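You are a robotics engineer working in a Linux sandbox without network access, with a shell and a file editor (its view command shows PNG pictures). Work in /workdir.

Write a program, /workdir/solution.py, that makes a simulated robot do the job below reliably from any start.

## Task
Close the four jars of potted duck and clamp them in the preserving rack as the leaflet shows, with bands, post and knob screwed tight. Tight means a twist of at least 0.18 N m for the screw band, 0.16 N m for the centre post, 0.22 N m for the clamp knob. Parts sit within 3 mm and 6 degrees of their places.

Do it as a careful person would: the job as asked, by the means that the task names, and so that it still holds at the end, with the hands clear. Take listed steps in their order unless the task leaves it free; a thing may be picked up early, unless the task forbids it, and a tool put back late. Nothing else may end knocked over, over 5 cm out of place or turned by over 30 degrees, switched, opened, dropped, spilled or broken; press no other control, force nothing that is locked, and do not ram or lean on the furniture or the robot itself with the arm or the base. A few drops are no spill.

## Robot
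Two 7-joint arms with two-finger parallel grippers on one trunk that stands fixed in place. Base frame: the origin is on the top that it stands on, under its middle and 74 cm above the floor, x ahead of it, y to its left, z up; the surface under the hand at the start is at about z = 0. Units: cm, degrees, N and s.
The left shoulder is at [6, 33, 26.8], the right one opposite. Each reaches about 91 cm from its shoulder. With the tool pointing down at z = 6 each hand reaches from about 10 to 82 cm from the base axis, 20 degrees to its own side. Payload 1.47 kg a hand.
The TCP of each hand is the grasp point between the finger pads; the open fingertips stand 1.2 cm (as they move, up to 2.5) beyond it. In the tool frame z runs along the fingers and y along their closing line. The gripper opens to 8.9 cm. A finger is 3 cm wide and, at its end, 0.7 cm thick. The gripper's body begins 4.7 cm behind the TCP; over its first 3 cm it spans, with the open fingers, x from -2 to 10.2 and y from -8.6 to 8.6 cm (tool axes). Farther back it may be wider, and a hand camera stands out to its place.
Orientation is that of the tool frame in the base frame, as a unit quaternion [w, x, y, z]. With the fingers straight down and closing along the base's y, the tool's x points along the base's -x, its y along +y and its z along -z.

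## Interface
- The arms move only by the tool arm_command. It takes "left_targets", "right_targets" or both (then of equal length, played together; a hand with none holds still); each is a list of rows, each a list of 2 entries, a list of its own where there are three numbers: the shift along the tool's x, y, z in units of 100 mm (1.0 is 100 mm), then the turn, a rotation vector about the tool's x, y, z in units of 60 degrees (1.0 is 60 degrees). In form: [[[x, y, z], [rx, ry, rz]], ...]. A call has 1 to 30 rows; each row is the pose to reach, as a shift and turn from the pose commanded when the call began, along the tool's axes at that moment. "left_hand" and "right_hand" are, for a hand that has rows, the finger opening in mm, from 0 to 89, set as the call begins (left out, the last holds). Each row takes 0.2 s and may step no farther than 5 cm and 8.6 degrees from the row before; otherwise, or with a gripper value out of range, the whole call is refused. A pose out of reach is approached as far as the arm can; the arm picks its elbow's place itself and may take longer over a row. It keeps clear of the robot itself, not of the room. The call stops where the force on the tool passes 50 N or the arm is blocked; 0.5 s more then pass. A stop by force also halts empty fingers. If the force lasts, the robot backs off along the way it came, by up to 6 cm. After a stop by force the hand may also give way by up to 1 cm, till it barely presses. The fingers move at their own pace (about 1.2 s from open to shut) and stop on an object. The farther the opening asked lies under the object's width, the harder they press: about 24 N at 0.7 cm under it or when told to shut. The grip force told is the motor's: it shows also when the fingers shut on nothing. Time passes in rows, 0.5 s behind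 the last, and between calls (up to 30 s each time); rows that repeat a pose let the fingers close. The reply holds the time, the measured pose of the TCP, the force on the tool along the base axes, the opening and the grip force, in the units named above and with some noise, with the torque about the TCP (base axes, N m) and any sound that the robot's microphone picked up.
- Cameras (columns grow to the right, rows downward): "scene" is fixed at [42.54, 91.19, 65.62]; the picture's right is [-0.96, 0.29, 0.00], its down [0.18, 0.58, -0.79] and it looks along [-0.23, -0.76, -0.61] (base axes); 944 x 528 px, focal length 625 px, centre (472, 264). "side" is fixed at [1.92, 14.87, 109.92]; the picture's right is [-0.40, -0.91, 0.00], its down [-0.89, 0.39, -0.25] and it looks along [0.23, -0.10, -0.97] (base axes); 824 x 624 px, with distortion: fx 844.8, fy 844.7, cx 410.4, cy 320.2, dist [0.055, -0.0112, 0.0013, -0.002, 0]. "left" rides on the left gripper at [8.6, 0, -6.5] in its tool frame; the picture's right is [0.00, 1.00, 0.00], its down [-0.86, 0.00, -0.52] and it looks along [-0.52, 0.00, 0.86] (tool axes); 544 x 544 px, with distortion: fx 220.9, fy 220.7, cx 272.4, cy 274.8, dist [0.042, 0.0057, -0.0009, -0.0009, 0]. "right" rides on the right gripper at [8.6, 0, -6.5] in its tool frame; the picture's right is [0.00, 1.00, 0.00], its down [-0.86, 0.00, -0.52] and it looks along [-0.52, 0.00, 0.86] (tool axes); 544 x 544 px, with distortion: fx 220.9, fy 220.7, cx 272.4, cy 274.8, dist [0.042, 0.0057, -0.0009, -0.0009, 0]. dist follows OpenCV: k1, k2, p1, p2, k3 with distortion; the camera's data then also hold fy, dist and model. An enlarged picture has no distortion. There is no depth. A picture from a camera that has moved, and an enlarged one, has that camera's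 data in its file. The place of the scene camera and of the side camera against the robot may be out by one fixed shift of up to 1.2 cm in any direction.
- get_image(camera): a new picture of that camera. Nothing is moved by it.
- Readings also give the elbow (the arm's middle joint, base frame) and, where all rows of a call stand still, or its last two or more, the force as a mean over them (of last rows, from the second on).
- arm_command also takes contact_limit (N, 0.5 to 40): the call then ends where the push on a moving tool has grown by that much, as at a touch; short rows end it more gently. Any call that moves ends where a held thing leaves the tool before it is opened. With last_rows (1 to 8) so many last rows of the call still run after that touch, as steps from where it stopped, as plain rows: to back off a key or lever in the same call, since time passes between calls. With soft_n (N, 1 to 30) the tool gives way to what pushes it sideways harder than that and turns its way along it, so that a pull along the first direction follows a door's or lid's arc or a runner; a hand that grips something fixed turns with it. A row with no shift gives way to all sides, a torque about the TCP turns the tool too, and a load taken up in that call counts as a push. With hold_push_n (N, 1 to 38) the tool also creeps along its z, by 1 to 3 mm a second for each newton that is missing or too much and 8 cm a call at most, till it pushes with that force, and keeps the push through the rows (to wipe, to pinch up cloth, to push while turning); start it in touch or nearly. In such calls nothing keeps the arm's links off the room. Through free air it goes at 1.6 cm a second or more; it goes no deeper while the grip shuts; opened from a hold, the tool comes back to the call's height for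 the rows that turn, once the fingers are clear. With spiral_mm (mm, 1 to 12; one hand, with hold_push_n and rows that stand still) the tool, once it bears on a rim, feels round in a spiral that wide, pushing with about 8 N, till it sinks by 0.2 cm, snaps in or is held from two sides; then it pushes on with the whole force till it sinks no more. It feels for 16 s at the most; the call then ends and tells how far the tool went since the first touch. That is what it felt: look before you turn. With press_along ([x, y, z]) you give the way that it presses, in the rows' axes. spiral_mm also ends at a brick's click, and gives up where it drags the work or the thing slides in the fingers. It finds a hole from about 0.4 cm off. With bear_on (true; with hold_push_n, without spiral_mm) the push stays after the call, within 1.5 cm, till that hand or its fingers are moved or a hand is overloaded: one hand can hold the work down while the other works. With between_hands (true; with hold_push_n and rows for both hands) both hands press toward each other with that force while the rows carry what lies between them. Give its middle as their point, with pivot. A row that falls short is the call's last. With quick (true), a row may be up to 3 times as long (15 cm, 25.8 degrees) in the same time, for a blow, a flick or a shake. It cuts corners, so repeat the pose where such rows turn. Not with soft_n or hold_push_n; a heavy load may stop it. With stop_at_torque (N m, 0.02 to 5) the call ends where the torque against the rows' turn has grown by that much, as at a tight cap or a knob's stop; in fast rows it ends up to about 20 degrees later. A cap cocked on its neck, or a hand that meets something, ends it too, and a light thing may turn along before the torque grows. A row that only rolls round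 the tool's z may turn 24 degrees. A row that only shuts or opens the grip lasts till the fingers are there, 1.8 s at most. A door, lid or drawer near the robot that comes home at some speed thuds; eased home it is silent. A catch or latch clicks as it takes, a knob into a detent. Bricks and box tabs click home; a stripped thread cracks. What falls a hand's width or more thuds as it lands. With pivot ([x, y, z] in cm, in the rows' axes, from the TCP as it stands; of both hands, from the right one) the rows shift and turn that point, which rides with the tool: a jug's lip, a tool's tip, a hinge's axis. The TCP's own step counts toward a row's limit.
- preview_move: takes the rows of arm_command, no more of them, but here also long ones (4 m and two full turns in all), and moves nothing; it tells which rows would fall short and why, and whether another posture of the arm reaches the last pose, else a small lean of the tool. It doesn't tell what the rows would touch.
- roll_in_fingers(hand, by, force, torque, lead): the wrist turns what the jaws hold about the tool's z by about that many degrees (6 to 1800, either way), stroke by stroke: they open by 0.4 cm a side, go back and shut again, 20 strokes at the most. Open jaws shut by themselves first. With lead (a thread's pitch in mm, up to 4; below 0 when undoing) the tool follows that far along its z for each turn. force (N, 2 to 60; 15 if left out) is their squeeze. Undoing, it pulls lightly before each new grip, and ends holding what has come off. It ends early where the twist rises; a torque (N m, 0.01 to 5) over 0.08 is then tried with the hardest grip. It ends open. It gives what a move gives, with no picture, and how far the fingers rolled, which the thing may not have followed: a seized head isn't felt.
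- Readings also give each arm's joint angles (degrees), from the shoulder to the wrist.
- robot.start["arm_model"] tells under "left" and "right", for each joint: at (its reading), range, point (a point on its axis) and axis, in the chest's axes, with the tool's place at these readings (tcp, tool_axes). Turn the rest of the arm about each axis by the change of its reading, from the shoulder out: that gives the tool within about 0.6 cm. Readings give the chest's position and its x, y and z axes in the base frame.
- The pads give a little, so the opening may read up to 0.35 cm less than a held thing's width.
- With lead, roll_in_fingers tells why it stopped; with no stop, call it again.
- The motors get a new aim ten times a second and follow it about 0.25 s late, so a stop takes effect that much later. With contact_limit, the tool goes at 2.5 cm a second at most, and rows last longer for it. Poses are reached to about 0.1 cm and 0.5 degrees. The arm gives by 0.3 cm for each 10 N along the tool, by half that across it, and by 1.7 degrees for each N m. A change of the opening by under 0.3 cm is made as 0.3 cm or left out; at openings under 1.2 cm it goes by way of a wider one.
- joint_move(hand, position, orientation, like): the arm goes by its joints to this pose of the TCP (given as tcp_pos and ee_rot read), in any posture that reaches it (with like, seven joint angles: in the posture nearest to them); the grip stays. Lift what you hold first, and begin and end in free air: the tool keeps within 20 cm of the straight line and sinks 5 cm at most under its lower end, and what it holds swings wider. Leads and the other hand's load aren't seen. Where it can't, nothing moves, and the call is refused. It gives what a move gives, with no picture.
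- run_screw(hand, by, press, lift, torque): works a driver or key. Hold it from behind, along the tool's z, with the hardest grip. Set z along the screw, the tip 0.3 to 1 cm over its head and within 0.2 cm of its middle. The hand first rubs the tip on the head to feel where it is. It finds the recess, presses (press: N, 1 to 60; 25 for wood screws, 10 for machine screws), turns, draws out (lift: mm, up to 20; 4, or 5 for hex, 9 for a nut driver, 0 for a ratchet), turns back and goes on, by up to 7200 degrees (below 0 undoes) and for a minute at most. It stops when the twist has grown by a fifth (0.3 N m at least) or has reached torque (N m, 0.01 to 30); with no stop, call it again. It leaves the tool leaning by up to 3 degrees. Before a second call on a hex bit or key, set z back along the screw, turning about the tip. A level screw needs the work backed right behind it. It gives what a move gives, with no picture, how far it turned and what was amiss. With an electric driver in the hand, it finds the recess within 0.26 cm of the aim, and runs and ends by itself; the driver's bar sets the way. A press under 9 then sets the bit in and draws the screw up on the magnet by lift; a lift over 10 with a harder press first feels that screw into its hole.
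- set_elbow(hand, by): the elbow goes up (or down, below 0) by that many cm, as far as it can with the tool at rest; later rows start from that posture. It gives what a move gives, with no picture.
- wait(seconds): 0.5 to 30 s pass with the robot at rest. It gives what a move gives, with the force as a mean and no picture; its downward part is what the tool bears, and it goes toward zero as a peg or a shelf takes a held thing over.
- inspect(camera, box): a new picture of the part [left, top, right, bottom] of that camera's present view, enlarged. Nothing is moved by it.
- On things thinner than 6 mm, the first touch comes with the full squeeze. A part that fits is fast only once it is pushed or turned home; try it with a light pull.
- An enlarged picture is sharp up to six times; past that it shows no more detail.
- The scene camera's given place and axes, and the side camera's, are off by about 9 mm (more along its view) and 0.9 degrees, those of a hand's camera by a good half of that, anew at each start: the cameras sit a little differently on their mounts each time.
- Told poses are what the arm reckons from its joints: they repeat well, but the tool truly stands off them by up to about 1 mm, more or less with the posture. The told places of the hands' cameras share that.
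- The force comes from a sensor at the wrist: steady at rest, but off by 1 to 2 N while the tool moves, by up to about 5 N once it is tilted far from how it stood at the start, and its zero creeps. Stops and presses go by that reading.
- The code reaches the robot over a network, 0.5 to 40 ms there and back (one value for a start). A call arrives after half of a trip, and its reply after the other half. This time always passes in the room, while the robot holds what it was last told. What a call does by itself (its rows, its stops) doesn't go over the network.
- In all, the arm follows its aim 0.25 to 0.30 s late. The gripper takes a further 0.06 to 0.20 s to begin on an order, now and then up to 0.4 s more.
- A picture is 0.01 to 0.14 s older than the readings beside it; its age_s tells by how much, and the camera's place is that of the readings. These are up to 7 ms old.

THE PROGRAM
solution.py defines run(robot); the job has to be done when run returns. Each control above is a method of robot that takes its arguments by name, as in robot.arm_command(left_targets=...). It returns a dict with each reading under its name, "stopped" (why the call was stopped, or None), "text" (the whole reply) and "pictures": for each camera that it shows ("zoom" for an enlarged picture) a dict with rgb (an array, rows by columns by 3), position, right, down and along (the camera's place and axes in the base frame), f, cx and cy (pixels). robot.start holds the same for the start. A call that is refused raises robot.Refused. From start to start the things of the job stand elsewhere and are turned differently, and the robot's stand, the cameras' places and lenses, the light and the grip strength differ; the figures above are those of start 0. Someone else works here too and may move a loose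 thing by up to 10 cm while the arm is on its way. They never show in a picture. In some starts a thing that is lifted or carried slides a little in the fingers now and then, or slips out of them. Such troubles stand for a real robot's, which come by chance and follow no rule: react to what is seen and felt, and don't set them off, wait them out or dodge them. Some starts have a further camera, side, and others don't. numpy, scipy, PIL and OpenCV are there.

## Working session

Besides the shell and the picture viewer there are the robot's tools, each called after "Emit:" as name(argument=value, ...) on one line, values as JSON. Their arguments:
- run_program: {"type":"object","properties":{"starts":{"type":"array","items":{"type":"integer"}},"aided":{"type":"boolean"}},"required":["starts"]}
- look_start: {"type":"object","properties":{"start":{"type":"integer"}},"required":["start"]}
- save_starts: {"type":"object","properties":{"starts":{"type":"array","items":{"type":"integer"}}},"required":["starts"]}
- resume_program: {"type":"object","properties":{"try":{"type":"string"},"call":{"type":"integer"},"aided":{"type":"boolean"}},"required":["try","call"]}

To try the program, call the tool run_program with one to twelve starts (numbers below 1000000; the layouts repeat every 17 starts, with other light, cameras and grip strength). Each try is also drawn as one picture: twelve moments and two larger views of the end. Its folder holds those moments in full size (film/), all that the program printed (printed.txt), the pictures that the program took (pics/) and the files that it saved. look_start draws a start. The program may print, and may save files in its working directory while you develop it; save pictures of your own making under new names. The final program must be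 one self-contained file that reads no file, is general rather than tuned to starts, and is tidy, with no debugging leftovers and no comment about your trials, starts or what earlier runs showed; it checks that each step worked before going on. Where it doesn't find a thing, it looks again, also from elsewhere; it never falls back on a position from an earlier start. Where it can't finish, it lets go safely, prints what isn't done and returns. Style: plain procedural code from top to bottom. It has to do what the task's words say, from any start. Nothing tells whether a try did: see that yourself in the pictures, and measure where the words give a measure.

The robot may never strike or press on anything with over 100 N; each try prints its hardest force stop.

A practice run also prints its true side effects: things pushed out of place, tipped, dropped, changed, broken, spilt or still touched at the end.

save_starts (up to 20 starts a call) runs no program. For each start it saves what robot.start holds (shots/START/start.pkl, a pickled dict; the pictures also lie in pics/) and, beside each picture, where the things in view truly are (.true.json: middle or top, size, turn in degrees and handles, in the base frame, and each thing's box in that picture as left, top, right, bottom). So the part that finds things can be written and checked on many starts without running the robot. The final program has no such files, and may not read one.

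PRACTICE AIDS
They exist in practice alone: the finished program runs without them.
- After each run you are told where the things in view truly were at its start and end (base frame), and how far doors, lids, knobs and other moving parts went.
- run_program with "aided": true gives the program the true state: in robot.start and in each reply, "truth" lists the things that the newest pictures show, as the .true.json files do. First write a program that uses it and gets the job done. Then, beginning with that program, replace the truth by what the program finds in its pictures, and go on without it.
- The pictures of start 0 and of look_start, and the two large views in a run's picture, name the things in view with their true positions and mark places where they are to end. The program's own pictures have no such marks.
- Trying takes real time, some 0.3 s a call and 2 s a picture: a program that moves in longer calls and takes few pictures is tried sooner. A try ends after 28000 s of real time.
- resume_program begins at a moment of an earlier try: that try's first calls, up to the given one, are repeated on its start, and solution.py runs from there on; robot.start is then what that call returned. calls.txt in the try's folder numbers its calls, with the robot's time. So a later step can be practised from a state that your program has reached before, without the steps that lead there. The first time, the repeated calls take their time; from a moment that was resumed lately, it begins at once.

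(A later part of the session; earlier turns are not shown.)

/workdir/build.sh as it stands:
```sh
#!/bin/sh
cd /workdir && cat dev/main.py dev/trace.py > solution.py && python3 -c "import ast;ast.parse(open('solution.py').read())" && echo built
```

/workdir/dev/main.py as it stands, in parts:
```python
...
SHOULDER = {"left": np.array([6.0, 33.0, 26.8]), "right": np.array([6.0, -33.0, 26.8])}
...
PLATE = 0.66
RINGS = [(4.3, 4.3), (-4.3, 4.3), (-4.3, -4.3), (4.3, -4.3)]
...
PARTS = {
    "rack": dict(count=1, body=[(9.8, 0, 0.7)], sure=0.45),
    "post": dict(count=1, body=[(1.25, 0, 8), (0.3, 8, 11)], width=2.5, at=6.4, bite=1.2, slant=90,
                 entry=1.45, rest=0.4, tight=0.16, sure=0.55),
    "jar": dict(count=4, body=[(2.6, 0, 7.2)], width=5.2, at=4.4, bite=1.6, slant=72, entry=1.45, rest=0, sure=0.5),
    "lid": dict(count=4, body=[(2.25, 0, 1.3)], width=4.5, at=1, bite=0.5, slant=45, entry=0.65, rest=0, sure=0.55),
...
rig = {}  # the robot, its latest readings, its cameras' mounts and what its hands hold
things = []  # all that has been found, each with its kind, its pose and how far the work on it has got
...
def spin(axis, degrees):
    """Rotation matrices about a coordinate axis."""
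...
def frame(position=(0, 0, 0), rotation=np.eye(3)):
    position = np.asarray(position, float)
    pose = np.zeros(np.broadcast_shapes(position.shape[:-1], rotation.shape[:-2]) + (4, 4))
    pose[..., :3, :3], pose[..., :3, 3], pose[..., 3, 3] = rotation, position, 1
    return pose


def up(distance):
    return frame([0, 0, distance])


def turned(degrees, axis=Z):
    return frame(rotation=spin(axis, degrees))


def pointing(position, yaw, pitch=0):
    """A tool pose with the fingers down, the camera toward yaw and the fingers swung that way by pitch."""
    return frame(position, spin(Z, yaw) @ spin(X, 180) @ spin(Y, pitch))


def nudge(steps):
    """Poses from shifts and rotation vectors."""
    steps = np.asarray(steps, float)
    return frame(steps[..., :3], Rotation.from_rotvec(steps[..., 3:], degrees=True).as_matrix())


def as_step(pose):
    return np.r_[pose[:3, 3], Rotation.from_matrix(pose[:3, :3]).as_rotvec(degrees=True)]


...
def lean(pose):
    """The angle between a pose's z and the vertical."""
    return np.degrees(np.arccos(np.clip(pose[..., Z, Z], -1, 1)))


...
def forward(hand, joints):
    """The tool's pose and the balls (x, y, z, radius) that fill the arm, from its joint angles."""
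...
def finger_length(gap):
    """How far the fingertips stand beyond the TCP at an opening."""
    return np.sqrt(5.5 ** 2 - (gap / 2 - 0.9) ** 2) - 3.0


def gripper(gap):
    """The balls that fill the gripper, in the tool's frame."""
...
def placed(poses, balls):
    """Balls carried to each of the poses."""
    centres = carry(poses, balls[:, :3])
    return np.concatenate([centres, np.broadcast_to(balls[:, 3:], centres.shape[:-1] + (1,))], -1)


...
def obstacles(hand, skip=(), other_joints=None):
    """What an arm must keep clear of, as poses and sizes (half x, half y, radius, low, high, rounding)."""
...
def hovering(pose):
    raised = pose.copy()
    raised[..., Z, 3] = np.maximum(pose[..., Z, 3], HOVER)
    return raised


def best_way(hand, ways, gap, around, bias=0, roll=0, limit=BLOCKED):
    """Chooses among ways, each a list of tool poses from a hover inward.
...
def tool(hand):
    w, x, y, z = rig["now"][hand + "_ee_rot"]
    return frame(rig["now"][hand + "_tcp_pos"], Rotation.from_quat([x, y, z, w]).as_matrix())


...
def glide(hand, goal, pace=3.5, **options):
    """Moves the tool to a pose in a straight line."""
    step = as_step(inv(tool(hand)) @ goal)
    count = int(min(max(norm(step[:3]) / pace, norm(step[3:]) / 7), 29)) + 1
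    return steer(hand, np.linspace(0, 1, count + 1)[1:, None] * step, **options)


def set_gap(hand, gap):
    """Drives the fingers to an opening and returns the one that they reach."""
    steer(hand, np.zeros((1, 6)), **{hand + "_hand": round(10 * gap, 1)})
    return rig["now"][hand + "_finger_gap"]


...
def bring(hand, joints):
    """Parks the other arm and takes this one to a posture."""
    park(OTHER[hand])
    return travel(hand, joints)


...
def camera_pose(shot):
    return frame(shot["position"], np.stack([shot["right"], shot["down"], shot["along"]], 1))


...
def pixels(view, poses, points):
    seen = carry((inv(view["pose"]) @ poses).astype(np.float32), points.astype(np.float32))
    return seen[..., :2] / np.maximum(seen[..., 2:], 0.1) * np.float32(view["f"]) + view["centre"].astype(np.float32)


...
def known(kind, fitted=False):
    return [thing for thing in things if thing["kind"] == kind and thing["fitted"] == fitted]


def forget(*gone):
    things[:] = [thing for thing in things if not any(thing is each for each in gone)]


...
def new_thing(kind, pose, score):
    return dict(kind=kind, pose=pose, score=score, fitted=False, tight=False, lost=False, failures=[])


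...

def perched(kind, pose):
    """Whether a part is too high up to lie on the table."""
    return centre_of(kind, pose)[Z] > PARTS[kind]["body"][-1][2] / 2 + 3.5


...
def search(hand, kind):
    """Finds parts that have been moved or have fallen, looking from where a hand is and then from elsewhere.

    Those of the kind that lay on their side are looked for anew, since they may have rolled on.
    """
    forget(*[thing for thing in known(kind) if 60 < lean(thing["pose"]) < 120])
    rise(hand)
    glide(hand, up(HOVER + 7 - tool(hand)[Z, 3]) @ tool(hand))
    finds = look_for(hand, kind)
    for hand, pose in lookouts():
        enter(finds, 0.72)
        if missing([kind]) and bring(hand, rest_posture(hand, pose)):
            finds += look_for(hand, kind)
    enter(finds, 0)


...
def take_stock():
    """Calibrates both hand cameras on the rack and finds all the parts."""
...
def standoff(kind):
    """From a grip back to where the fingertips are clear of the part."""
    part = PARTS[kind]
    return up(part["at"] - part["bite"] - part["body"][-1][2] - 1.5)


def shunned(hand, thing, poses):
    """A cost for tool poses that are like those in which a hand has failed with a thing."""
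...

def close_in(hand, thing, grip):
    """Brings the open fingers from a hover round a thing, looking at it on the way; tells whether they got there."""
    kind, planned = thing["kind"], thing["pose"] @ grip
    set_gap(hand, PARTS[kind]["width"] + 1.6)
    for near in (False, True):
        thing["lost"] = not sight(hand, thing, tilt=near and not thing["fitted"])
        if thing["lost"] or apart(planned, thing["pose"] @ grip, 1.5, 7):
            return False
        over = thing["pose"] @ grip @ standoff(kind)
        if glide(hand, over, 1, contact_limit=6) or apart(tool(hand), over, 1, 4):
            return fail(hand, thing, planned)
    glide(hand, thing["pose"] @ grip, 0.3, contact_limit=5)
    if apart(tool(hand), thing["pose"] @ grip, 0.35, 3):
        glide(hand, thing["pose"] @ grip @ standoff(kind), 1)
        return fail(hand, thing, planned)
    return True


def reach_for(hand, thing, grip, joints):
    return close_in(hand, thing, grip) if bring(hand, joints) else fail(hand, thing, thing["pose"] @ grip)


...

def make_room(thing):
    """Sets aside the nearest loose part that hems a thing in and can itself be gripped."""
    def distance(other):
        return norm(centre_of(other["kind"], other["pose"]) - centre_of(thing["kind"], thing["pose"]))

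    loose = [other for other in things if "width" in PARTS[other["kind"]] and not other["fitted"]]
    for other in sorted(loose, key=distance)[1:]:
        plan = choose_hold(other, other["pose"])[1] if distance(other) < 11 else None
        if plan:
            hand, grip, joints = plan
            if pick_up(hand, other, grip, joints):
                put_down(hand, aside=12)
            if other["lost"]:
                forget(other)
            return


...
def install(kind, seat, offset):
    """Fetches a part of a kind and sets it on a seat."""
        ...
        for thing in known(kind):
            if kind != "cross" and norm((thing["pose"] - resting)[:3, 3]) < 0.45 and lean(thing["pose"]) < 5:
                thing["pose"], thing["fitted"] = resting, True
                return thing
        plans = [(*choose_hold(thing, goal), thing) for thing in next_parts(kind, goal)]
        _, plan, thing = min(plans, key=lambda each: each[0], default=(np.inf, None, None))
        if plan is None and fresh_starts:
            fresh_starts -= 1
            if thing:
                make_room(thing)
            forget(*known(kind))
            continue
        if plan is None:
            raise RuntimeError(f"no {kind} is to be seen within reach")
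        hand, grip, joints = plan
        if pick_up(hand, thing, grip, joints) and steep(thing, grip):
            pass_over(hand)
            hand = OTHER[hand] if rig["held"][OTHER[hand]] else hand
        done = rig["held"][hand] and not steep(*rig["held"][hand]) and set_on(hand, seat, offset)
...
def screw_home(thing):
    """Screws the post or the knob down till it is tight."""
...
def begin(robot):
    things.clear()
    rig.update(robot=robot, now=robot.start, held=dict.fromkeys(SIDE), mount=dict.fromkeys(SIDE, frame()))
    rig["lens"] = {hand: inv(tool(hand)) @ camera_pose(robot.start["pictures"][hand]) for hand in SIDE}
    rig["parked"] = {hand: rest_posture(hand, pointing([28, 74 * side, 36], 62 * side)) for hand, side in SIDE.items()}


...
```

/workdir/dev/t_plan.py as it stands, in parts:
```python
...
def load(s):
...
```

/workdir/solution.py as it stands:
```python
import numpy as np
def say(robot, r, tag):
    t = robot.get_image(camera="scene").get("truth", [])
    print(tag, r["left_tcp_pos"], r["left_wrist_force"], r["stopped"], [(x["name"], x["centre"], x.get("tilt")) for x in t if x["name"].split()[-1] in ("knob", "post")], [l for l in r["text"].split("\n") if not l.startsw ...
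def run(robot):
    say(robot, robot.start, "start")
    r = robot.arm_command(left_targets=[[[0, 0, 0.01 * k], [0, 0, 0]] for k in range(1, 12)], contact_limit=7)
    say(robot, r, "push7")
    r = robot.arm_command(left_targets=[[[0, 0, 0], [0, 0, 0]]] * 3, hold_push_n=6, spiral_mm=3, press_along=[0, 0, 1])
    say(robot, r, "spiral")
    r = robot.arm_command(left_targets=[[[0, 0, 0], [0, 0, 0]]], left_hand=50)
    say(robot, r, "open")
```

View /workdir/v/base150.png

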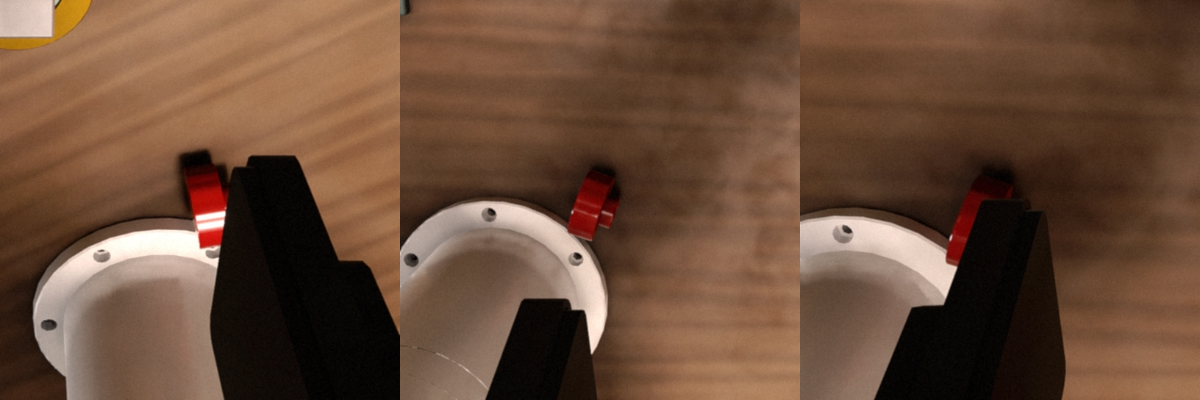

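```bash
cd /workdir; python - <<'EOF'
s=open('dev/main.py').read()

old='''def close_in(hand, thing, grip):
    """Brings the open fingers from a hover round a thing, looking at it on the way; tells whether they got there."""
    kind, planned = thing["kind"], thing["pose"] @ grip
    set_gap(hand, PARTS[kind]["width"] + 1.6)
'''
new='''def breadth(kind, grip):
    """How wide a part is between the fingers of a grip, which may take it by its ends."""
    return PARTS[kind]["body"][-1][2] if abs(grip[Z, Y]) > 0.7 else PARTS[kind]["width"]


def close_in(hand, thing, grip):
    """Brings the open fingers from a hover round a thing, looking at it on the way; tells whether they got there."""
    kind, planned = thing["kind"], thing["pose"] @ grip
    set_gap(hand, breadth(kind, grip) + 1.6)
'''
assert old in s; s=s.replace(old,new)

old='''def make_room(thing):
'''
new='''def draw_out(thing):
    """Takes a part that lies hemmed in on its side by its ends and draws it into the open; tells whether it did."""
    kind = thing["kind"]
    radius, _, length = PARTS[kind]["body"][-1]
    grip = frame([0, 1.6 - radius - finger_length(length), length / 2], spin(X, -90))
    holds = np.concatenate([turned(np.arange(0, 360, 15)) @ grip @ turned(roll) for roll in (0, 180)])
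    for _ in range(3 if on_its_side(thing) and length < 7.3 else 0):
        inner = thing["pose"] @ holds
        outer = inner @ standoff(kind)
        pulls = frame(np.cross(thing["pose"][:3, Z], [(0, 0, 8), (0, 0, -8)]))
        plans = [(*best_way(hand, np.stack([hovering(outer), outer, pull @ inner, inner], 1), length + 1.6,
                            obstacles(hand, [thing]), shunned(hand, thing, inner)), hand, pull)
                 for hand in SIDE for pull in pulls]
        _, index, joints, hand, pull = min(plans, key=lambda each: each[0])
        if joints and reach_for(hand, thing, holds[index], joints[0]):
            set_gap(hand, length - 0.8)
            glide(hand, pull @ up(0.2) @ tool(hand), 0.5, contact_limit=10)
            set_gap(hand, length + 1.6)
            glide(hand, tool(hand) @ standoff(kind), 1)
            return True
    return False


def make_room(thing):
'''
assert old in s; s=s.replace(old,new)

old='''            if thing:
                make_room(thing)
'''
new='''            if thing and not draw_out(thing):
                make_room(thing)
'''
assert old in s; s=s.replace(old,new)

old='''    forget(*[thing for thing in known(kind) if 60 < lean(thing["pose"]) < 120])
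'''
new='''    forget(*filter(on_its_side, known(kind)))
'''
assert old in s; s=s.replace(old,new)

old='''def perched(kind, pose):
'''
new='''def on_its_side(thing):
    return 60 < lean(thing["pose"]) < 120


def perched(kind, pose):
'''
assert old in s; s=s.replace(old,new)
open('dev/main.py','w').write(s)
t=open('dev/trace.py').read()
t=t.replace("_wrap('put_down', lambda hand: hand)","_wrap('put_down', lambda hand, **k: hand)\n_wrap('draw_out', lambda thing: thing['kind'] + ' ' + _pose(thing['pose']))\n_wrap('make_room', lambda thing: thing['kind'])")
open('dev/trace.py','w').write(t)
EOF
cat > dev/t_draw.py <<'EOF'
import sys; sys.path.insert(0,'dev')
from t_plan import *
import main
rack=load(14); print(rack['pose'][:3,3])
for t in list(things):
    if t['kind'] not in ('rack','leaflet'): forget(t)
def rf(hand,thing,grip,joints):
    p=thing['pose']@grip; print('    ',hand,'tool',p[:3,3],'lean %.0f'%(180-lean(p)),joints.round()); raise StopIteration
main.reach_for=rf
for kind,dist in (('knob',8.8),('band',9.2),('jar',9.3)):
  for side,angles in ((1,(-90,-45,0,45,80)),(-1,(0,45,90))):
    for a in angles:
        r,_,L=PARTS[kind]['body'][-1]
        c=np.r_[6+dist*np.cos(np.radians(a)),33*side+dist*np.sin(np.radians(a)),r]
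        t=new_thing(kind,frame(c,spin(Z,a+90)@spin(Y,90))@up(-L/2),1); things.append(t)
        t0=time.time(); print(kind,c,end=' ')
        try: print(draw_out(t))
        except StopIteration: pass
        forget(t)
EOF
ls shots | tr '\n' ' '; timeout 500 python dev/t_draw.py
```

```text
0 1 10 11 12 13 14 15 16 2 3 4 5 6 7 8 9 [35.4 22.8  0.7]
knob [ 6.  24.2  1.9]      left tool [ 6.  22.8  4.3] lean 30 [152. -70. -46. 153. -21. 112.  47.]
knob [12.2 26.8  1.9]      left tool [13.6 25.4  3.9] lean 45 [ 54. -27.  -9. 147.  -2. 105.   4.]
knob [14.8 33.   1.9]      left tool [17.2 33.   3.3] lean 60 [  99.   44. -106.  138.   12.  115.  143.]
knob [12.2 39.2  1.9]      left tool [13.6 40.6  3.9] lean 45 [-36. -27.  -9. 147.  -2. 105.   4.]
knob [ 7.5 41.7  1.9]      left tool [ 7.9 43.6  3.9] lean 45 [-71. -27.  -9. 147.  -2. 105.   4.]
knob [ 14.8 -33.    1.9]      right tool [ 16.8 -33.    3.9] lean 45 [ -9. -27.   9. 147.   2. 105.  -4.]
knob [ 12.2 -26.8   1.9]      right tool [ 13.6 -25.4   3.9] lean 45 [ 36. -27.   9. 147.   2. 105.  -4.]
knob [  6.  -24.2   1.9]      right tool [  6.  -22.8   4.3] lean 30 [ 28. -70.  46. 153.  21. 112. -47.]
band [ 6.  23.8  2.5]      left tool [ 6.  22.1  5.5] lean 30 [ 27. -68.  46. 152.  21. 111. -46.]
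band [12.5 26.5  2.5]      left tool [14.2 24.8  5. ] lean 45 [ 51. -25.  -5. 145.  -1. 104.   2.]
band [15.2 33.   2.5]      left tool [17.6 33.   5. ] lean 45 [  6. -25.  -5. 145.  -1. 104.   2.]
band [12.5 39.5  2.5]      left tool [14.2 41.2  5. ] lean 45 [-39. -25.  -5. 145.  -1. 104.   2.]
band [ 7.6 42.1  2.5]      left tool [ 8.  44.5  5. ] lean 45 [-74. -25.  -5. 145.  -1. 104.   2.]
band [ 15.2 -33.    2.5]      right tool [ 17.6 -33.    5. ] lean 45 [ -6. -25.   5. 145.   1. 104.  -2.]
band [ 12.5 -26.5   2.5]      right tool [ 14.2 -24.8   5. ] lean 45 [ 39. -25.   5. 145.   1. 104.  -2.]
band [  6.  -23.8   2.5]      right tool [  6.  -22.1   5.5] lean 30 [153. -68. -46. 152. -21. 111.  46.]
jar [ 6.  23.7  2.6]      left tool [ 6.  22.3  5. ] lean 30 [ 26. -67.  48. 150.  22. 110. -46.]
jar [12.6 26.4  2.6]      left tool [14.  25.   4.6] lean 45 [ 52. -21.  -6. 143.  -1. 104.   2.]
jar [15.3 33.   2.6]      left tool [17.3 33.   4.6] lean 45 [  7. -21.  -6. 143.  -1. 104.   2.]
jar [12.6 39.6  2.6]      left tool [14.  41.   4.6] lean 45 [-38. -21.  -6. 143.  -1. 104.   2.]
jar [ 7.6 42.2  2.6]      left tool [ 8.  44.1  4.6] lean 45 [-73. -21.  -6. 143.  -1. 104.   2.]
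jar [ 15.3 -33.    2.6]      right tool [ 17.3 -33.    4.6] lean 45 [ -7. -21.   6. 143.   1. 104.  -2.]
jar [ 12.6 -26.4   2.6]      right tool [ 14.  -25.    4.6] lean 45 [ 38. -21.   6. 143.   1. 104.  -2.]
jar [  6.  -23.7   2.6]      right tool [  6.  -22.3   5. ] lean 30 [154. -67. -48. 150. -22. 110.  46.]
```

```bash
cd /workdir; cat dev/main.py - > solution.py <<'EOF'


def run(robot):
    begin(robot)
    take_stock()
    print("MOUNTS =", {h: as_step(rig["mount"][h]).round(4).tolist() for h in SIDE})
    print("LENS =", {h: as_step(rig["lens"][h]).round(4).tolist() for h in SIDE})
    print("LEAFLET =", as_step(known("leaflet")[0]["pose"]).round(2).tolist())
EOF
```

```text
(no output)
```

Emit:
run_program(starts=[150])

```text
start 150: the program ran to its end; ended at 156 s after 138 calls; force stops 0; side effects: none; picture: runs/037_start150/film.png
truly, at the start (base frame, cm): preserving rack middle [35.4, 22.8, 1.0], turned 12.0 degrees; potted duck jar middle [30.1, 42.8, 4.5], turned -172.0 degrees; glass lid middle [22.2, 1.5, 1.3], turned -4.0 degrees; potted duck jar middle [21.4, 43.3, 4.2], turned -173.0 degrees; glass lid middle [16.8, -8.6, 0.7], turned 166.0 degrees; potted duck jar middle [43.1, 48.5, 4.5], turned -166.0 degrees; glass lid middle [25.8, -5.3, 1.6], turned 17.0 degrees; potted duck jar middle [34.0, 61.2, 4.5], turned -166.0 degrees; glass lid middle [13.0, -18.0, 0.7], turned -75.0 degrees; hold-down cross middle [43.8, -1.0, 1.8], turned -90.0 degrees; screw band middle [33.2, 4.0, 2.0], turned 90.0 degrees; screw band middle [50.2, -17.3, 2.0], turned -51.0 degrees; screw band middle [33.2, -11.6, 2.0], turned 90.0 degrees; screw band middle [33.2, -19.4, 2.0], turned 90.0 degrees; centre post middle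 [39.8, 58.0, 6.4], turned 90.0 degrees; clamp knob middle [42.1, -17.4, 2.0], turned 140.0 degrees
truly, at the end (base frame, cm): preserving rack middle [35.4, 22.8, 1.0], turned 12.0 degrees; potted duck jar middle [30.1, 42.8, 4.5], turned -172.0 degrees; glass lid middle [22.2, 1.5, 1.3], turned -4.0 degrees; potted duck jar middle [21.4, 43.3, 4.2], turned -173.0 degrees; glass lid middle [16.8, -8.6, 0.7], turned 166.0 degrees; potted duck jar middle [43.1, 48.5, 4.5], turned -166.0 degrees; glass lid middle [25.8, -5.3, 1.6], turned 17.0 degrees; potted duck jar middle [34.0, 61.2, 4.5], turned -166.0 degrees; glass lid middle [13.0, -18.0, 0.7], turned -75.0 degrees; hold-down cross middle [43.8, -1.0, 1.8], turned -90.0 degrees; screw band middle [33.2, 4.0, 2.0], turned 90.0 degrees; screw band middle [50.2, -17.3, 2.0], turned -51.0 degrees; screw band middle [33.2, -11.6, 2.0], turned 90.0 degrees; screw band middle [33.2, -19.4, 2.0], turned 90.0 degrees; centre post middle [39.8, 58.0, 6.4], turned 90.0 degrees; clamp knob middle [42.1, -17.4, 2.0], turned 140.0 degrees
MOUNTS = {'left': [-0.1198, 0.1255, -0.4282, 0.3167, 0.1153, 0.022], 'right': [0.5946, -0.1131, 0.6116, -0.0646, 0.4081, -0.623]}
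LENS = {'left': [8.639, -0.0484, -6.4282, -24.4288, -24.4966, 87.6579], 'right': [8.7, 0.01, -6.53, -24.4037, -24.4299, 87.5928]}
LEAFLET = [53.12, 22.06, -0.73, -0.95, -2.41, -0.25]
```

```bash
cd /workdir; cat > dev/h150.py <<'EOF'


def assemble():
    M = {'left': [-0.1198, 0.1255, -0.4282, 0.3167, 0.1153, 0.022], 'right': [0.5946, -0.1131, 0.6116, -0.0646, 0.4081, -0.623]}
    rig["mount"] = {h: nudge(M[h]) for h in SIDE}
    rack = new_thing("rack", frame([35.3, 22.7, 0], spin(Z, 13)), 1)
    things.extend([rack, new_thing("leaflet", nudge([53.12, 22.06, -0.73, -0.95, -2.41, -0.25]), 1)])
    def put(kind, pose):
        t = new_thing(kind, pose, 1); t["fitted"] = t["tight"] = True; things.append(t); return t
    post = put("post", rack["pose"] @ up(PLATE))
    for x, y in RINGS:
        jar = put("jar", rack["pose"] @ frame([x, y, PLATE])); lid = put("lid", jar["pose"] @ up(6.56)); put("band", lid["pose"] @ up(-0.51))
    cross = put("cross", post["pose"] @ up(8.14))
    screw_home(install("knob", cross, up(1.8)))
_begin = begin
def begin(robot):
    for h in SIDE:
        robot.start.setdefault("pictures", {})[h] = robot.get_image(camera=h)["pictures"][h]
    _begin(robot)
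EOF
cat dev/main.py dev/h150.py dev/trace.py > solution.py
```

```text
(no output)
```

Emit:
resume_program(try="033_start150", call=795)

```text
start 150: the program ran to its end; ended at 1656 s after 150 calls; force stops 0; side effects: none; picture: runs/038_start150/film.png
truly, at the start (base frame, cm): preserving rack middle [35.4, 22.8, 1.0], turned 12.0 degrees; potted duck jar middle [30.1, 42.8, 4.5], turned -172.0 degrees; glass lid middle [22.2, 1.5, 1.3], turned -4.0 degrees; potted duck jar middle [21.4, 43.3, 4.2], turned -173.0 degrees; glass lid middle [16.8, -8.6, 0.7], turned 166.0 degrees; potted duck jar middle [43.1, 48.5, 4.5], turned -166.0 degrees; glass lid middle [25.8, -5.3, 1.6], turned 17.0 degrees; potted duck jar middle [34.0, 61.2, 4.5], turned -166.0 degrees; glass lid middle [13.0, -18.0, 0.7], turned -75.0 degrees; hold-down cross middle [43.8, -1.0, 1.8], turned -90.0 degrees; screw band middle [33.2, 4.0, 2.0], turned 90.0 degrees; screw band middle [50.2, -17.3, 2.0], turned -51.0 degrees; screw band middle [33.2, -11.6, 2.0], turned 90.0 degrees; screw band middle [33.2, -19.4, 2.0], turned 90.0 degrees; centre post middle [39.8, 58.0, 6.4], turned 90.0 degrees; clamp knob middle [42.1, -17.4, 2.0], turned 140.0 degrees
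truly, at the end (base frame, cm): preserving rack middle [35.3, 22.7, 1.0], turned 13.0 degrees; potted duck jar middle [32.1, 17.7, 4.3], turned 145.0 degrees; glass lid middle [32.1, 17.6, 7.9], turned -63.0 degrees; potted duck jar middle [40.3, 19.5, 4.3], turned 19.0 degrees; glass lid middle [30.1, 26.0, 7.9], turned 119.0 degrees; potted duck jar middle [30.2, 26.0, 4.3], turned 132.0 degrees; glass lid middle [38.6, 27.9, 7.9], turned 19.0 degrees; potted duck jar middle [38.6, 27.9, 4.3], turned -105.0 degrees; glass lid middle [40.4, 19.5, 7.9], turned 102.0 degrees; hold-down cross middle [35.3, 22.6, 9.7], turned -77.0 degrees; screw band middle [32.1, 17.7, 7.7], turned 29.0 degrees; screw band middle [38.6, 27.9, 7.7], turned -25.0 degrees; screw band middle [40.3, 19.5, 7.7], turned -36.0 degrees; screw band middle [30.2, 26.0, 7.7], turned -21.0 degrees; centre post middle [35.3, 22.7, 6.2], turned 16.0 degrees; clamp knob middle [12.2, 26.7, 1.8], turned -20.0 degrees
------------------------------------------------------------------------------------------------------------------------------------------------------------------------------------------------------------------------------------------------------------------------------------------------------------------------------------------------------------------------------------------------------------------------------------------------------------------------------------------------------------------------------------------------------------------------------------------------------------------------------------------------------------------------------------------------------------------------------------------------------------------------------------------------------------------------------------------------------------------------------------------------------------------------------------------------------------------------------------------------------------------------------------------------------------------------------------------------------------------------------------------------------------------------------------------------------------------------------------------------------------------------------------------------------------------------------------------------------------------------------------------------------------------------------------------------------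---------------------------------------------------------------------------------------------------------------------------------------------------------------------------------------------------------------------------------------------------------------------------------------------------------------------------------------------------------------------------------------------------------------------------------------------------------------------------------------------------------------------------------------------------------------------------------------------------------------------------------------------------------------------------------------------------------------------------------------------------------------------------------------------------------------------------------------------------------------------------------------------------------------------------------------------------------------------------------------------------------------------------------------------------------------------------------------------------------------------------------------------
```

```bash
cd /workdir; grep -v 'thing \|^---' runs/038_start150/printed.txt | grep -v 'fit#' | cut -c1-200 | head -50; grep 'fit#' runs/038_start150/printed.txt | awk '{for(i=1;i<=NF;i++) if($i=="score" && $(i+1)>0.5) print}' | cut -c1-120 | head -20
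```

```text
[1503] >> install knob
[1503] >> search left knob
[1504] arm_c l  [35.23, 22.63, 22.07] q [19, -32, 0, 147, 0, 64, -13] gap 4.95 F [-0.2, 0.6, 0.3] Tz 0.02   
[1505] arm_c l  [35.23, 22.64, 28.96] q [19, -33, 0, 137, 0, 76, -13] gap 4.95 F [-0.3, 0.3, -0.4] Tz 0.01   
[1505] FINDS left knob ['[12.72 26.25  2.43] lean 91 0.68 ']
[1518] joint r  [27.95, -73.96, 35.98] q [-78, -2, 16, 98, 1, 85, 0] gap 7.2 F [-0.2, 0.1, 0.4] Tz 0.0   
[1520] joint l  [22.94, 16.04, 44.08] q [44, -49, 6, 123, -6, 96, 47] gap 4.95 F [-0.4, 0.5, -0.1] Tz -0.01   
[1520] FINDS left knob ['[12.17 26.47  2.11] lean 88 0.78 ']
[1520] << search 
[1520] >> draw_out knob [11.81 25.48  2.07] lean 88.1
[1520] << draw_out False
[1520] >> make_room knob
[1520] << make_room 
[1520] >> search left knob
[1537] arm_c l  [22.95, 16.13, 28.85] q [45, -59, 7, 153, -4, 76, 50] gap 4.95 F [-0.3, 0.4, -0.4] Tz 0.01   
[1537] FINDS left knob []
[1549] joint r  [27.95, -73.96, 35.98] q [-78, -2, 16, 98, 1, 85, 0] gap 7.2 F [-0.1, 0.4, 0.4] Tz -0.01   
[1550] joint l  [22.95, 16.04, 44.04] q [44, -49, 6, 123, -6, 96, 47] gap 4.95 F [-0.1, 0.4, -0.4] Tz -0.01   
[1550] FINDS left knob ['[12.22 26.44  2.15] lean 89 0.76 ']
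[1550] << search 
[1550] >> draw_out knob [11.84 25.46  2.12] lean 88.6
[1550] << draw_out False
[1550] >> make_room knob
[1550] << make_room 
[1550] >> search left knob
[1565] arm_c l  [23.0, 16.06, 28.96] q [45, -58, 7, 152, -5, 77, 50] gap 4.95 F [-0.3, 0.2, -0.2] Tz 0.01   
[1565] FINDS left knob []
[1577] joint r  [27.95, -73.96, 35.98] q [-78, -2, 16, 98, 1, 85, 0] gap 7.2 F [-0.3, 0.6, 0.2] Tz 0.0   
[1578] joint l  [23.03, 16.04, 44.01] q [44, -49, 6, 123, -6, 96, 47] gap 4.95 F [-0.3, 0.3, -0.1] Tz 0.0   
[1578] FINDS left knob ['[12.22 26.43  2.17] lean 88 0.76 ']
[1578] << search 
[1578] >> draw_out knob [11.85 25.45  2.14] lean 88.2
[1578] << draw_out False
[1578] >> make_room knob
[1578] << make_room 
[1578] >> search left knob
[1595] arm_c l  [23.01, 16.08, 28.95] q [45, -59, 7, 153, -5, 77, 50] gap 4.95 F [-0.6, 0.4, -0.3] Tz 0.0   
[1595] FINDS left knob []
[1607] joint r  [27.95, -73.96, 35.98] q [-78, -2, 16, 98, 1, 85, 0] gap 7.2 F [-0.3, 0.4, 0.2] Tz 0.01   
[1608] joint l  [23.0, 16.03, 44.02] q [44, -49, 6, 123, -6, 96, 47] gap 4.95 F [-0.5, 0.2, -0.3] Tz -0.01   
[1608] FINDS left knob ['[12.31 26.42  2.33] lean 88 0.76 ']
[1608] << search 
[1608] >> draw_out knob [11.95 25.43  2.29] lean 88.1
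[1608] << draw_out False
[1608] >> make_room knob
[1608] << make_room 
[1608] >> search left knob
[1624] arm_c l  [23.04, 16.07, 28.98] q [45, -58, 7, 152, -4, 77, 50] gap 4.95 F [-0.4, 0.2, -0.2] Tz 0.0   
[1624] FINDS left knob []
[1636] joint r  [27.95, -73.96, 35.98] q [-78, -2, 16, 98, 1, 85, 0] gap 7.2 F [-0.4, 0.5, 0.3] Tz 0.0   
[1505]   fit#1 knob [12.22 25.31  2.27] lean 90.8 score 0.68 delta [ 0.35  0.54 -0.03  1.39  1.66  0.  ] 
[1505]   fit#2 knob [12.39 25.26  2.44] lean 90.9 score 0.68 delta [ 0.21  0.36 -0.03  1.14  0.9   0.  ] 
[1505]   fit#3 knob [39.75 25.33  8.94] lean 4.5 score 0.57 delta [ 0.05  0.03  0.26  1.41 -0.79  0.  ] 
[1505]   fit#4 knob [39.71 25.25  9.05] lean 3.2 score 0.56 delta [-0.01  0.05  0.38  3.02  1.19  0.  ] 
[1505]   fit#7 knob [9.36 0.86 1.56] lean 44.5 score 0.64 delta [ 0.15 -0.   -0.18  4.62 -1.93 -0.  ] 
[1505]   fit#8 knob [9.21 0.49 1.52] lean 43.7 score 0.56 delta [  1.5   -0.51   0.49  -1.8  -43.67   0.  ] 
[1520]   fit#17 knob [-3.03 32.51  2.22] lean 94.3 score 0.87 delta [ 0.26 -0.   -0.09  1.18 -0.52 -0.  ] 
[1520]   fit#18 knob [-3.05 32.52  2.2 ] lean 94.4 score 0.87 delta [ 0.09 -0.02 -0.11  1.18  4.4   0.  ] 
[1520]   fit#19 knob [11.78 25.5   1.96] lean 88.1 score 0.79 delta [ 0.1   0.07  0.01 -2.08  0.71 -0.  ] 
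[1520]   fit#20 knob [11.81 25.48  2.07] lean 88.1 score 0.79 delta [ 0.08  0.03  0.01 -2.13 -1.92 -0.  ] 
[1537]   fit#27 knob [10.73 27.02  3.1 ] lean 94.1 score 0.67 delta [-0.3  -0.69 -0.   -0.12  0.07 -0.  ] 
[1537]   fit#29 knob [8.45 3.38 2.87] lean 95.2 score 0.73 delta [-0.03  0.45 -0.05  0.18  0.25 -0.  ] 
[1537]   fit#30 knob [8.45 3.38 2.87] lean 95.1 score 0.73 delta [-0.21  0.45 -0.04  0.14  5.15  0.  ] 
[1537]   fit#31 knob [10.81  3.2   2.38] lean 95.2 score 0.67 delta [ 0.13 -0.08 -0.26  5.42  3.79 -0.  ] 
[1537]   fit#32 knob [10.8   3.2   2.36] lean 95.2 score 0.67 delta [ 0.08 -0.07 -0.26  5.43  5.24 -0.  ] 
[1537]   fit#35 knob [8.74 6.4  2.24] lean 85.0 score 0.69 delta [-0.08 -0.16 -0.82  9.66 -4.17 -0.  ] 
[1537]   fit#36 knob [8.73 6.4  2.23] lean 85.0 score 0.68 delta [-0.03 -0.17 -0.82  9.67 -5.    0.  ] 
[1550]   fit#43 knob [11.84 25.46  2.12] lean 88.6 score 0.76 delta [-0.13 -0.13 -0.04 -1.29  1.59 -0.  ] 
[1550]   fit#44 knob [11.82 25.5   2.04] lean 88.0 score 0.75 delta [ 0.06 -0.1  -0.02 -0.89 -1.95 -0.  ] 
[1565]   fit#49 knob [10.26 26.01  2.35] lean 104.0 score 0.69 delta [ 0.8   1.29  0.03 -0.23  0.09 -0.  ] 
```

```bash
cd /workdir; python - <<'EOF'
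import sys; sys.path.insert(0,'dev')
from t_plan import *
fails=[[-43,-6,-20,164,17,67,32],[-4,60,-66,144,49,111,147],[-40,-6,-24,164,16,67,-148],[-12,54,-63,145,47,107,135],[42,-3,6,157,-20,85,153],[17,81,-102,160,51,127,-56],[34,-20,4,164,-18,79,-37],[-26,-15,-8,167,4,62,-111],[-19,-22,4,170,-2,61,86]]
for q in fails:
    pose,arm=forward('left',np.array(q,float))
    balls=np.r_[arm[2:],placed(pose,gripper(6.8))]
    d=norm(balls[:,:2]-SHOULDER['left'][:2],axis=1)-balls[:,3]
    k=np.argsort(d)[:2]
    print(pose[:3,3].round(1),[(int(i),balls[i].round(1).tolist(),round(float(d[i]),1)) for i in k])
# overlay circles of the base on a picture
j=json.load(open('runs/033_start150/pics/880_zoom.json')); im=cv2.imread('runs/033_start150/pics/880_zoom.png')
ims=[]
for n in (880,865):
    j=json.load(open(f'runs/033_start150/pics/{n}_zoom.json')); im=cv2.imread(f'runs/033_start150/pics/{n}_zoom.png')
    view=dict(pose=camera_pose(j)@nudge([-0.1198, 0.1255, -0.4282, 0.3167, 0.1153, 0.022]),f=j['f'],centre=np.array([j['cx'],j['cy']]))
    for r,h,c in ((7,0.0,(0,255,0)),(7,1.0,(255,0,0)),(5.5,1.0,(0,255,255)),(8,0,(255,0,255))):
        a=np.radians(np.arange(0,360,4)); P=np.c_[6+r*np.cos(a),33+r*np.sin(a),0*a+h]
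        for u in pixels(view,np.eye(4),P): cv2.circle(im,(int(u[0]),int(u[1])),1,c,-1)
    ims.append(im)
cv2.imwrite('v/base150.png',np.hstack(ims))
EOF
```

```text
[16.7 39.6  5.3] [(2, [10.3, 43.6, 54.7, 5.0], 6.4), (20, [13.5, 37.1, 6.0, 0.4], 8.1)]
[15.7 41.3  4.3] [(8, [12.4, 38.8, 4.8, 0.4], 8.2), (7, [12.3, 39.1, 3.7, 0.4], 8.4)]
[16.4 39.7  5.2] [(2, [10.0, 43.8, 54.6, 5.0], 6.5), (8, [13.1, 37.2, 6.0, 0.4], 7.9)]
[15.2 41.5  4.4] [(8, [11.9, 39.0, 3.9, 0.4], 8.0), (11, [11.4, 40.2, 4.0, 0.6], 8.4)]
[18.7 31.3 10.4] [(2, [14.5, 23.3, 55.2, 5.0], 7.9), (20, [14.5, 31.3, 9.7, 0.4], 8.3)]
[14.3 41.6 10.4] [(20, [11.2, 39.1, 9.1, 0.4], 7.6), (23, [10.6, 40.0, 9.7, 0.6], 7.9)]
[19.2 32.2 10.5] [(2, [8.8, 29.9, 56.6, 5.0], -0.8), (3, [12.2, 27.5, 51.0, 5.0], 3.3)]
[17.9 38.4  5.2] [(2, [11.0, 37.6, 55.6, 5.0], 1.8), (3, [13.9, 39.2, 49.5, 5.0], 5.1)]
[18.5 37.6  5.7] [(2, [9.2, 33.1, 55.8, 5.0], -1.8), (3, [12.8, 34.2, 49.8, 5.0], 1.9)]
```

View /workdir/v/base150.png

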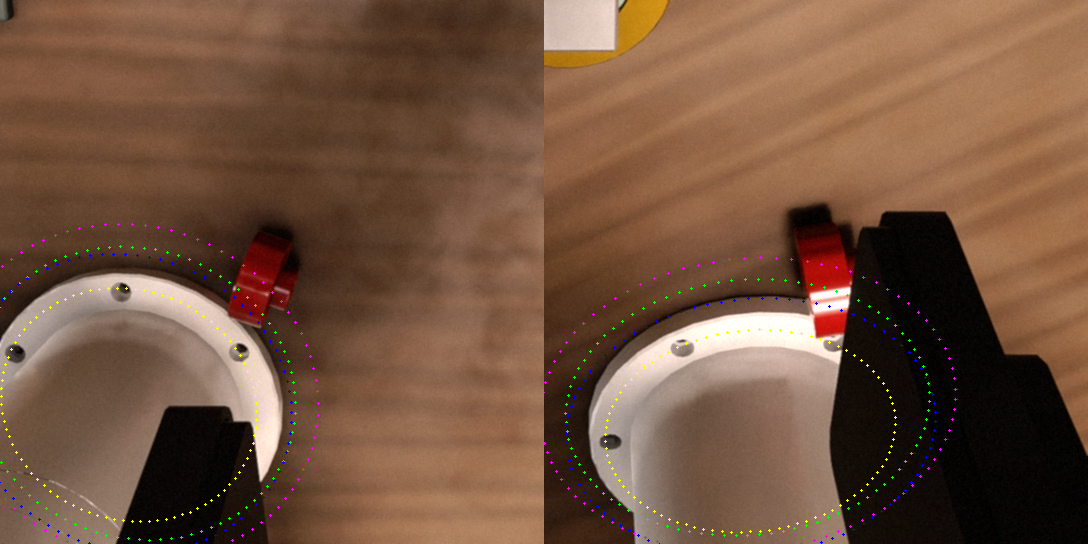

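```bash
cd /workdir; cat dev/main.py dev/h150.py - > solution.py <<'EOF'


def run(robot):
    begin(robot)
    for ang, pitch, flip in ((-45, 45, 0), (-45, 30, 0), (-45, 60, 0), (-45, 45, 180), (20, 45, 0)):
        out = spin(Z, ang)[:, 0]
        def pose(d, z=3.8):
            return pointing([*(SHOULDER["left"][:2] + d * out[:2]), z], ang, -pitch) @ turned(flip)
        _, _, joints = best_way("left", [[hovering(pose(16, 9)), pose(16, 9), pose(13)]], 3.7, obstacles("left"))
        if not joints or not bring("left", joints[0]):
            print(ang, pitch, flip, "no way"); continue
        set_gap("left", 3.7)
        glide("left", pose(16, 9)); glide("left", pose(14))
        ds = np.arange(13.5, 7.4, -0.5)
        steps = [as_step(inv(tool("left")) @ pose(d)) for d in ds]
        r = robot.preview_move(left_targets=[[(s[:3] / 10).tolist(), (s[3:] / 60).tolist()] for s in steps])
        room = [float((norm(placed(pose(d), gripper(3.7))[:, :2] - SHOULDER["left"][:2], axis=1) - gripper(3.7)[:, 3]).min().round(1)) for d in ds]
        print(ang, pitch, flip, np.round(rig["now"]["left_joint angles"]).tolist(), room)
        print("   ", " | ".join(l for l in r["text"].split("\n") if not l.startswith(("left_", "right_", "chest", "time")))[:420])
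        glide("left", pose(16, 9))
EOF
```

```text
(no output)
```

Emit:
resume_program(try="033_start150", call=795)

```text
start 150: the program ran to its end; ended at 1539 s after 34 calls; force stops 0; side effects: none; picture: runs/039_start150/film.png
truly, at the start (base frame, cm): preserving rack middle [35.4, 22.8, 1.0], turned 12.0 degrees; potted duck jar middle [30.1, 42.8, 4.5], turned -172.0 degrees; glass lid middle [22.2, 1.5, 1.3], turned -4.0 degrees; potted duck jar middle [21.4, 43.3, 4.2], turned -173.0 degrees; glass lid middle [16.8, -8.6, 0.7], turned 166.0 degrees; potted duck jar middle [43.1, 48.5, 4.5], turned -166.0 degrees; glass lid middle [25.8, -5.3, 1.6], turned 17.0 degrees; potted duck jar middle [34.0, 61.2, 4.5], turned -166.0 degrees; glass lid middle [13.0, -18.0, 0.7], turned -75.0 degrees; hold-down cross middle [43.8, -1.0, 1.8], turned -90.0 degrees; screw band middle [33.2, 4.0, 2.0], turned 90.0 degrees; screw band middle [50.2, -17.3, 2.0], turned -51.0 degrees; screw band middle [33.2, -11.6, 2.0], turned 90.0 degrees; screw band middle [33.2, -19.4, 2.0], turned 90.0 degrees; centre post middle [39.8, 58.0, 6.4], turned 90.0 degrees; clamp knob middle [42.1, -17.4, 2.0], turned 140.0 degrees
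truly, at the end (base frame, cm): preserving rack middle [35.3, 22.7, 1.0], turned 13.0 degrees; potted duck jar middle [32.1, 17.7, 4.3], turned 145.0 degrees; glass lid middle [32.1, 17.6, 7.9], turned -63.0 degrees; potted duck jar middle [40.3, 19.5, 4.3], turned 19.0 degrees; glass lid middle [30.1, 26.0, 7.9], turned 119.0 degrees; potted duck jar middle [30.2, 26.0, 4.3], turned 132.0 degrees; glass lid middle [38.6, 27.9, 7.9], turned 19.0 degrees; potted duck jar middle [38.6, 27.9, 4.3], turned -105.0 degrees; glass lid middle [40.4, 19.5, 7.9], turned 102.0 degrees; hold-down cross middle [35.3, 22.6, 9.7], turned -77.0 degrees; screw band middle [32.1, 17.7, 7.7], turned 29.0 degrees; screw band middle [38.6, 27.9, 7.7], turned -25.0 degrees; screw band middle [40.3, 19.5, 7.7], turned -36.0 degrees; screw band middle [30.2, 26.0, 7.7], turned -21.0 degrees; centre post middle [35.3, 22.7, 6.2], turned 16.0 degrees; clamp knob middle [12.2, 26.7, 1.8], turned -20.0 degrees
-45 45 0 [21.0, 3.0, 24.0, 156.0, -1.0, 66.0, 1.0] [11.1, 10.6, 10.1, 9.6, 9.2, 8.7, 8.2, 7.7, 7.2, 6.7, 6.3, 5.8, 5.3]
    left hand would fall short: row 8, 9, 10, 11, 12, 13 (row 8: the arm would meet the robot's body; short by 0.4 cm and 0.0 degrees; no clear posture reaches the last pose from here)
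-45 30 0 [44.0, -14.0, 1.0, 169.0, 0.0, 55.0, -0.0] [11.3, 10.9, 10.4, 9.9, 9.4, 8.9, 8.4, 7.9, 7.5, 7.0, 6.5, 6.0, 5.6]
    left hand would fall short: row 9, 10, 11, 12, 13 (row 9: the arm would meet the robot's body; short by 0.4 cm and 0.0 degrees; no clear posture reaches the last pose from here)
-45 60 0 no way
-45 45 180 [-45.0, -39.0, 98.0, 154.0, 34.0, 77.0, 148.0] [10.4, 9.9, 9.4, 8.9, 8.4, 7.9, 7.4, 6.9, 6.4, 5.9, 5.4, 4.9, 4.4]
    left hand would fall short: row 8, 9, 10, 11, 12, 13 (row 8: the arm would meet the robot's body; short by 0.6 cm and 0.0 degrees; no clear posture reaches the last pose from here)
20 45 0 [-40.0, 2.0, 20.0, 157.0, -1.0, 66.0, 1.0] [11.1, 10.6, 10.1, 9.6, 9.2, 8.7, 8.2, 7.7, 7.2, 6.7, 6.3, 5.8, 5.3]
    left hand would fall short: row 7, 8, 9, 10, 11, 12, 13 (row 7: the arm would meet the robot's body; short by 0.3 cm and 0.0 degrees; no clear posture reaches the last pose from here)
```

```bash
cd /workdir; python - <<'EOF'
s=open('dev/main.py').read()
old=s[s.index('def draw_out(thing):'):s.index('def make_room(thing):')]
new='''def draw_out(thing):
    """Takes a part that lies hemmed in on its side by its ends and draws it into the open; tells whether it did."""
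    kind = thing["kind"]
    radius, _, length = PARTS[kind]["body"][-1]
    if length > 7.3 or not on_its_side(thing):
        return False
    grip = frame([0, 1.4 - radius - finger_length(length), length / 2], spin(X, -90))
    holds = np.concatenate([turned(np.arange(0, 360, 15)) @ grip @ turned(roll) @ frame([aside, 0, 0])
                            for roll in (0, 180) for aside in (-1.5, 1.5)])
    for _ in range(3):
        inner = thing["pose"] @ holds
        outer = inner @ standoff(kind)
        pulls = frame(np.cross(thing["pose"][:3, Z], [(0, 0, 8), (0, 0, -8)]))
        plans = [(*best_way(hand, np.stack([hovering(outer), outer, pull @ inner, inner], 1), length + 1.6,
                            obstacles(hand, [thing]), shunned(hand, thing, inner)), hand, pull)
                 for hand in SIDE for pull in pulls]
        _, index, joints, hand, pull = min(plans, key=lambda each: each[0])
        if joints and reach_for(hand, thing, holds[index], joints[0]):
            set_gap(hand, length - 1.2)
            glide(hand, pull @ up(0.2) @ tool(hand), 0.5, contact_limit=10)
            set_gap(hand, length + 1.6)
            glide(hand, tool(hand) @ standoff(kind), 1)
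            return True
    return False


'''
s=s.replace(old,new)
open('dev/main.py','w').write(s)
EOF
cat dev/main.py dev/h150.py dev/trace.py > solution.py; sed -i 's/print(.-. \* 2600)/print("-" * 2600)/' solution.py
```

```text
(no output)
```

Emit:
resume_program(try="033_start150", call=795)

```text
start 150: the program ran to its end; ended at 1652 s after 148 calls; force stops 0; side effects: none; picture: runs/040_start150/film.png
truly, at the start (base frame, cm): preserving rack middle [35.4, 22.8, 1.0], turned 12.0 degrees; potted duck jar middle [30.1, 42.8, 4.5], turned -172.0 degrees; glass lid middle [22.2, 1.5, 1.3], turned -4.0 degrees; potted duck jar middle [21.4, 43.3, 4.2], turned -173.0 degrees; glass lid middle [16.8, -8.6, 0.7], turned 166.0 degrees; potted duck jar middle [43.1, 48.5, 4.5], turned -166.0 degrees; glass lid middle [25.8, -5.3, 1.6], turned 17.0 degrees; potted duck jar middle [34.0, 61.2, 4.5], turned -166.0 degrees; glass lid middle [13.0, -18.0, 0.7], turned -75.0 degrees; hold-down cross middle [43.8, -1.0, 1.8], turned -90.0 degrees; screw band middle [33.2, 4.0, 2.0], turned 90.0 degrees; screw band middle [50.2, -17.3, 2.0], turned -51.0 degrees; screw band middle [33.2, -11.6, 2.0], turned 90.0 degrees; screw band middle [33.2, -19.4, 2.0], turned 90.0 degrees; centre post middle [39.8, 58.0, 6.4], turned 90.0 degrees; clamp knob middle [42.1, -17.4, 2.0], turned 140.0 degrees
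truly, at the end (base frame, cm): preserving rack middle [35.3, 22.7, 1.0], turned 13.0 degrees; potted duck jar middle [32.1, 17.7, 4.3], turned 145.0 degrees; glass lid middle [32.1, 17.6, 7.9], turned -63.0 degrees; potted duck jar middle [40.3, 19.5, 4.3], turned 19.0 degrees; glass lid middle [30.1, 26.0, 7.9], turned 119.0 degrees; potted duck jar middle [30.2, 26.0, 4.3], turned 132.0 degrees; glass lid middle [38.6, 27.9, 7.9], turned 19.0 degrees; potted duck jar middle [38.6, 27.9, 4.3], turned -105.0 degrees; glass lid middle [40.4, 19.5, 7.9], turned 102.0 degrees; hold-down cross middle [35.3, 22.6, 9.7], turned -77.0 degrees; screw band middle [32.1, 17.7, 7.7], turned 29.0 degrees; screw band middle [38.6, 27.9, 7.7], turned -25.0 degrees; screw band middle [40.3, 19.5, 7.7], turned -36.0 degrees; screw band middle [30.2, 26.0, 7.7], turned -21.0 degrees; centre post middle [35.3, 22.7, 6.2], turned 16.0 degrees; clamp knob middle [12.2, 26.7, 1.8], turned -20.0 degrees
------------------------------------------------------------------------------------------------------------------------------------------------------------------------------------------------------------------------------------------------------------------------------------------------------------------------------------------------------------------------------------------------------------------------------------------------------------------------------------------------------------------------------------------------------------------------------------------------------------------------------------------------------------------------------------------------------------------------------------------------------------------------------------------------------------------------------------------------------------------------------------------------------------------------------------------------------------------------------------------------------------------------------------------------------------------------------------------------------------------------------------------------------------------------------------------------------------------------------------------------------------------------------------------------------------------------------------------------------------------------------------------------------------------------------------------------------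---------------------------------------------------------------------------------------------------------------------------------------------------------------------------------------------------------------------------------------------------------------------------------------------------------------------------------------------------------------------------------------------------------------------------------------------------------------------------------------------------------------------------------------------------------------------------------------------------------------------------------------------------------------------------------------------------------------------------------------------------------------------------------------------------------------------------------------------------------------------------------------------------------------------------------------------------------------------------------------------------------------------------------------------------------------------------------------------------------------------------------------------
```

```bash
cd /workdir; f=$(ls -d runs/*_start150 | tail -1); grep -v 'thing \|^---\|fit#' $f/printed.txt | grep '>>\|<<\|STOP\|REFUS\|Stopp\|Not d\|FINDS\|heard\|short' | cut -c1-190 | head -50
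```

```text
[1503] >> install knob
[1503] >> search left knob
[1505] FINDS left knob ['[13.03 26.16  2.72] lean 91 0.71 ']
[1520] FINDS left knob ['[12.21 26.47  2.17] lean 89 0.78 ']
[1520] << search 
[1520] >> draw_out knob [11.83 25.49  2.15] lean 88.7
[1520] << draw_out False
[1520] >> make_room knob
[1520] << make_room 
[1520] >> search left knob
[1535] FINDS left knob []
[1548] FINDS left knob ['[12.51 26.37  2.11] lean 87 0.78 ']
[1548] << search 
[1548] >> draw_out knob [12.11 25.4   2.06] lean 87.5
[1548] << draw_out False
[1548] >> make_room knob
[1548] << make_room 
[1548] >> search left knob
[1564] FINDS left knob []
[1577] FINDS left knob ['[12.23 26.45  2.26] lean 88 0.76 ']
[1577] << search 
[1577] >> draw_out knob [11.84 25.48  2.22] lean 87.7
[1577] << draw_out False
[1577] >> make_room knob
[1577] << make_room 
[1577] >> search left knob
[1592] FINDS left knob []
[1605] FINDS left knob ['[12.17 26.45  2.15] lean 88 0.76 ']
[1605] << search 
[1605] >> draw_out knob [11.81 25.47  2.11] lean 87.8
[1605] << draw_out False
[1605] >> make_room knob
[1605] << make_room 
[1605] >> search left knob
[1621] FINDS left knob []
[1634] FINDS left knob ['[12.1  26.49  2.04] lean 89 0.75 ']
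[1634] << search 
Stopped: no knob is to be seen within reach.
Not done: 1 x knob not in place.
```

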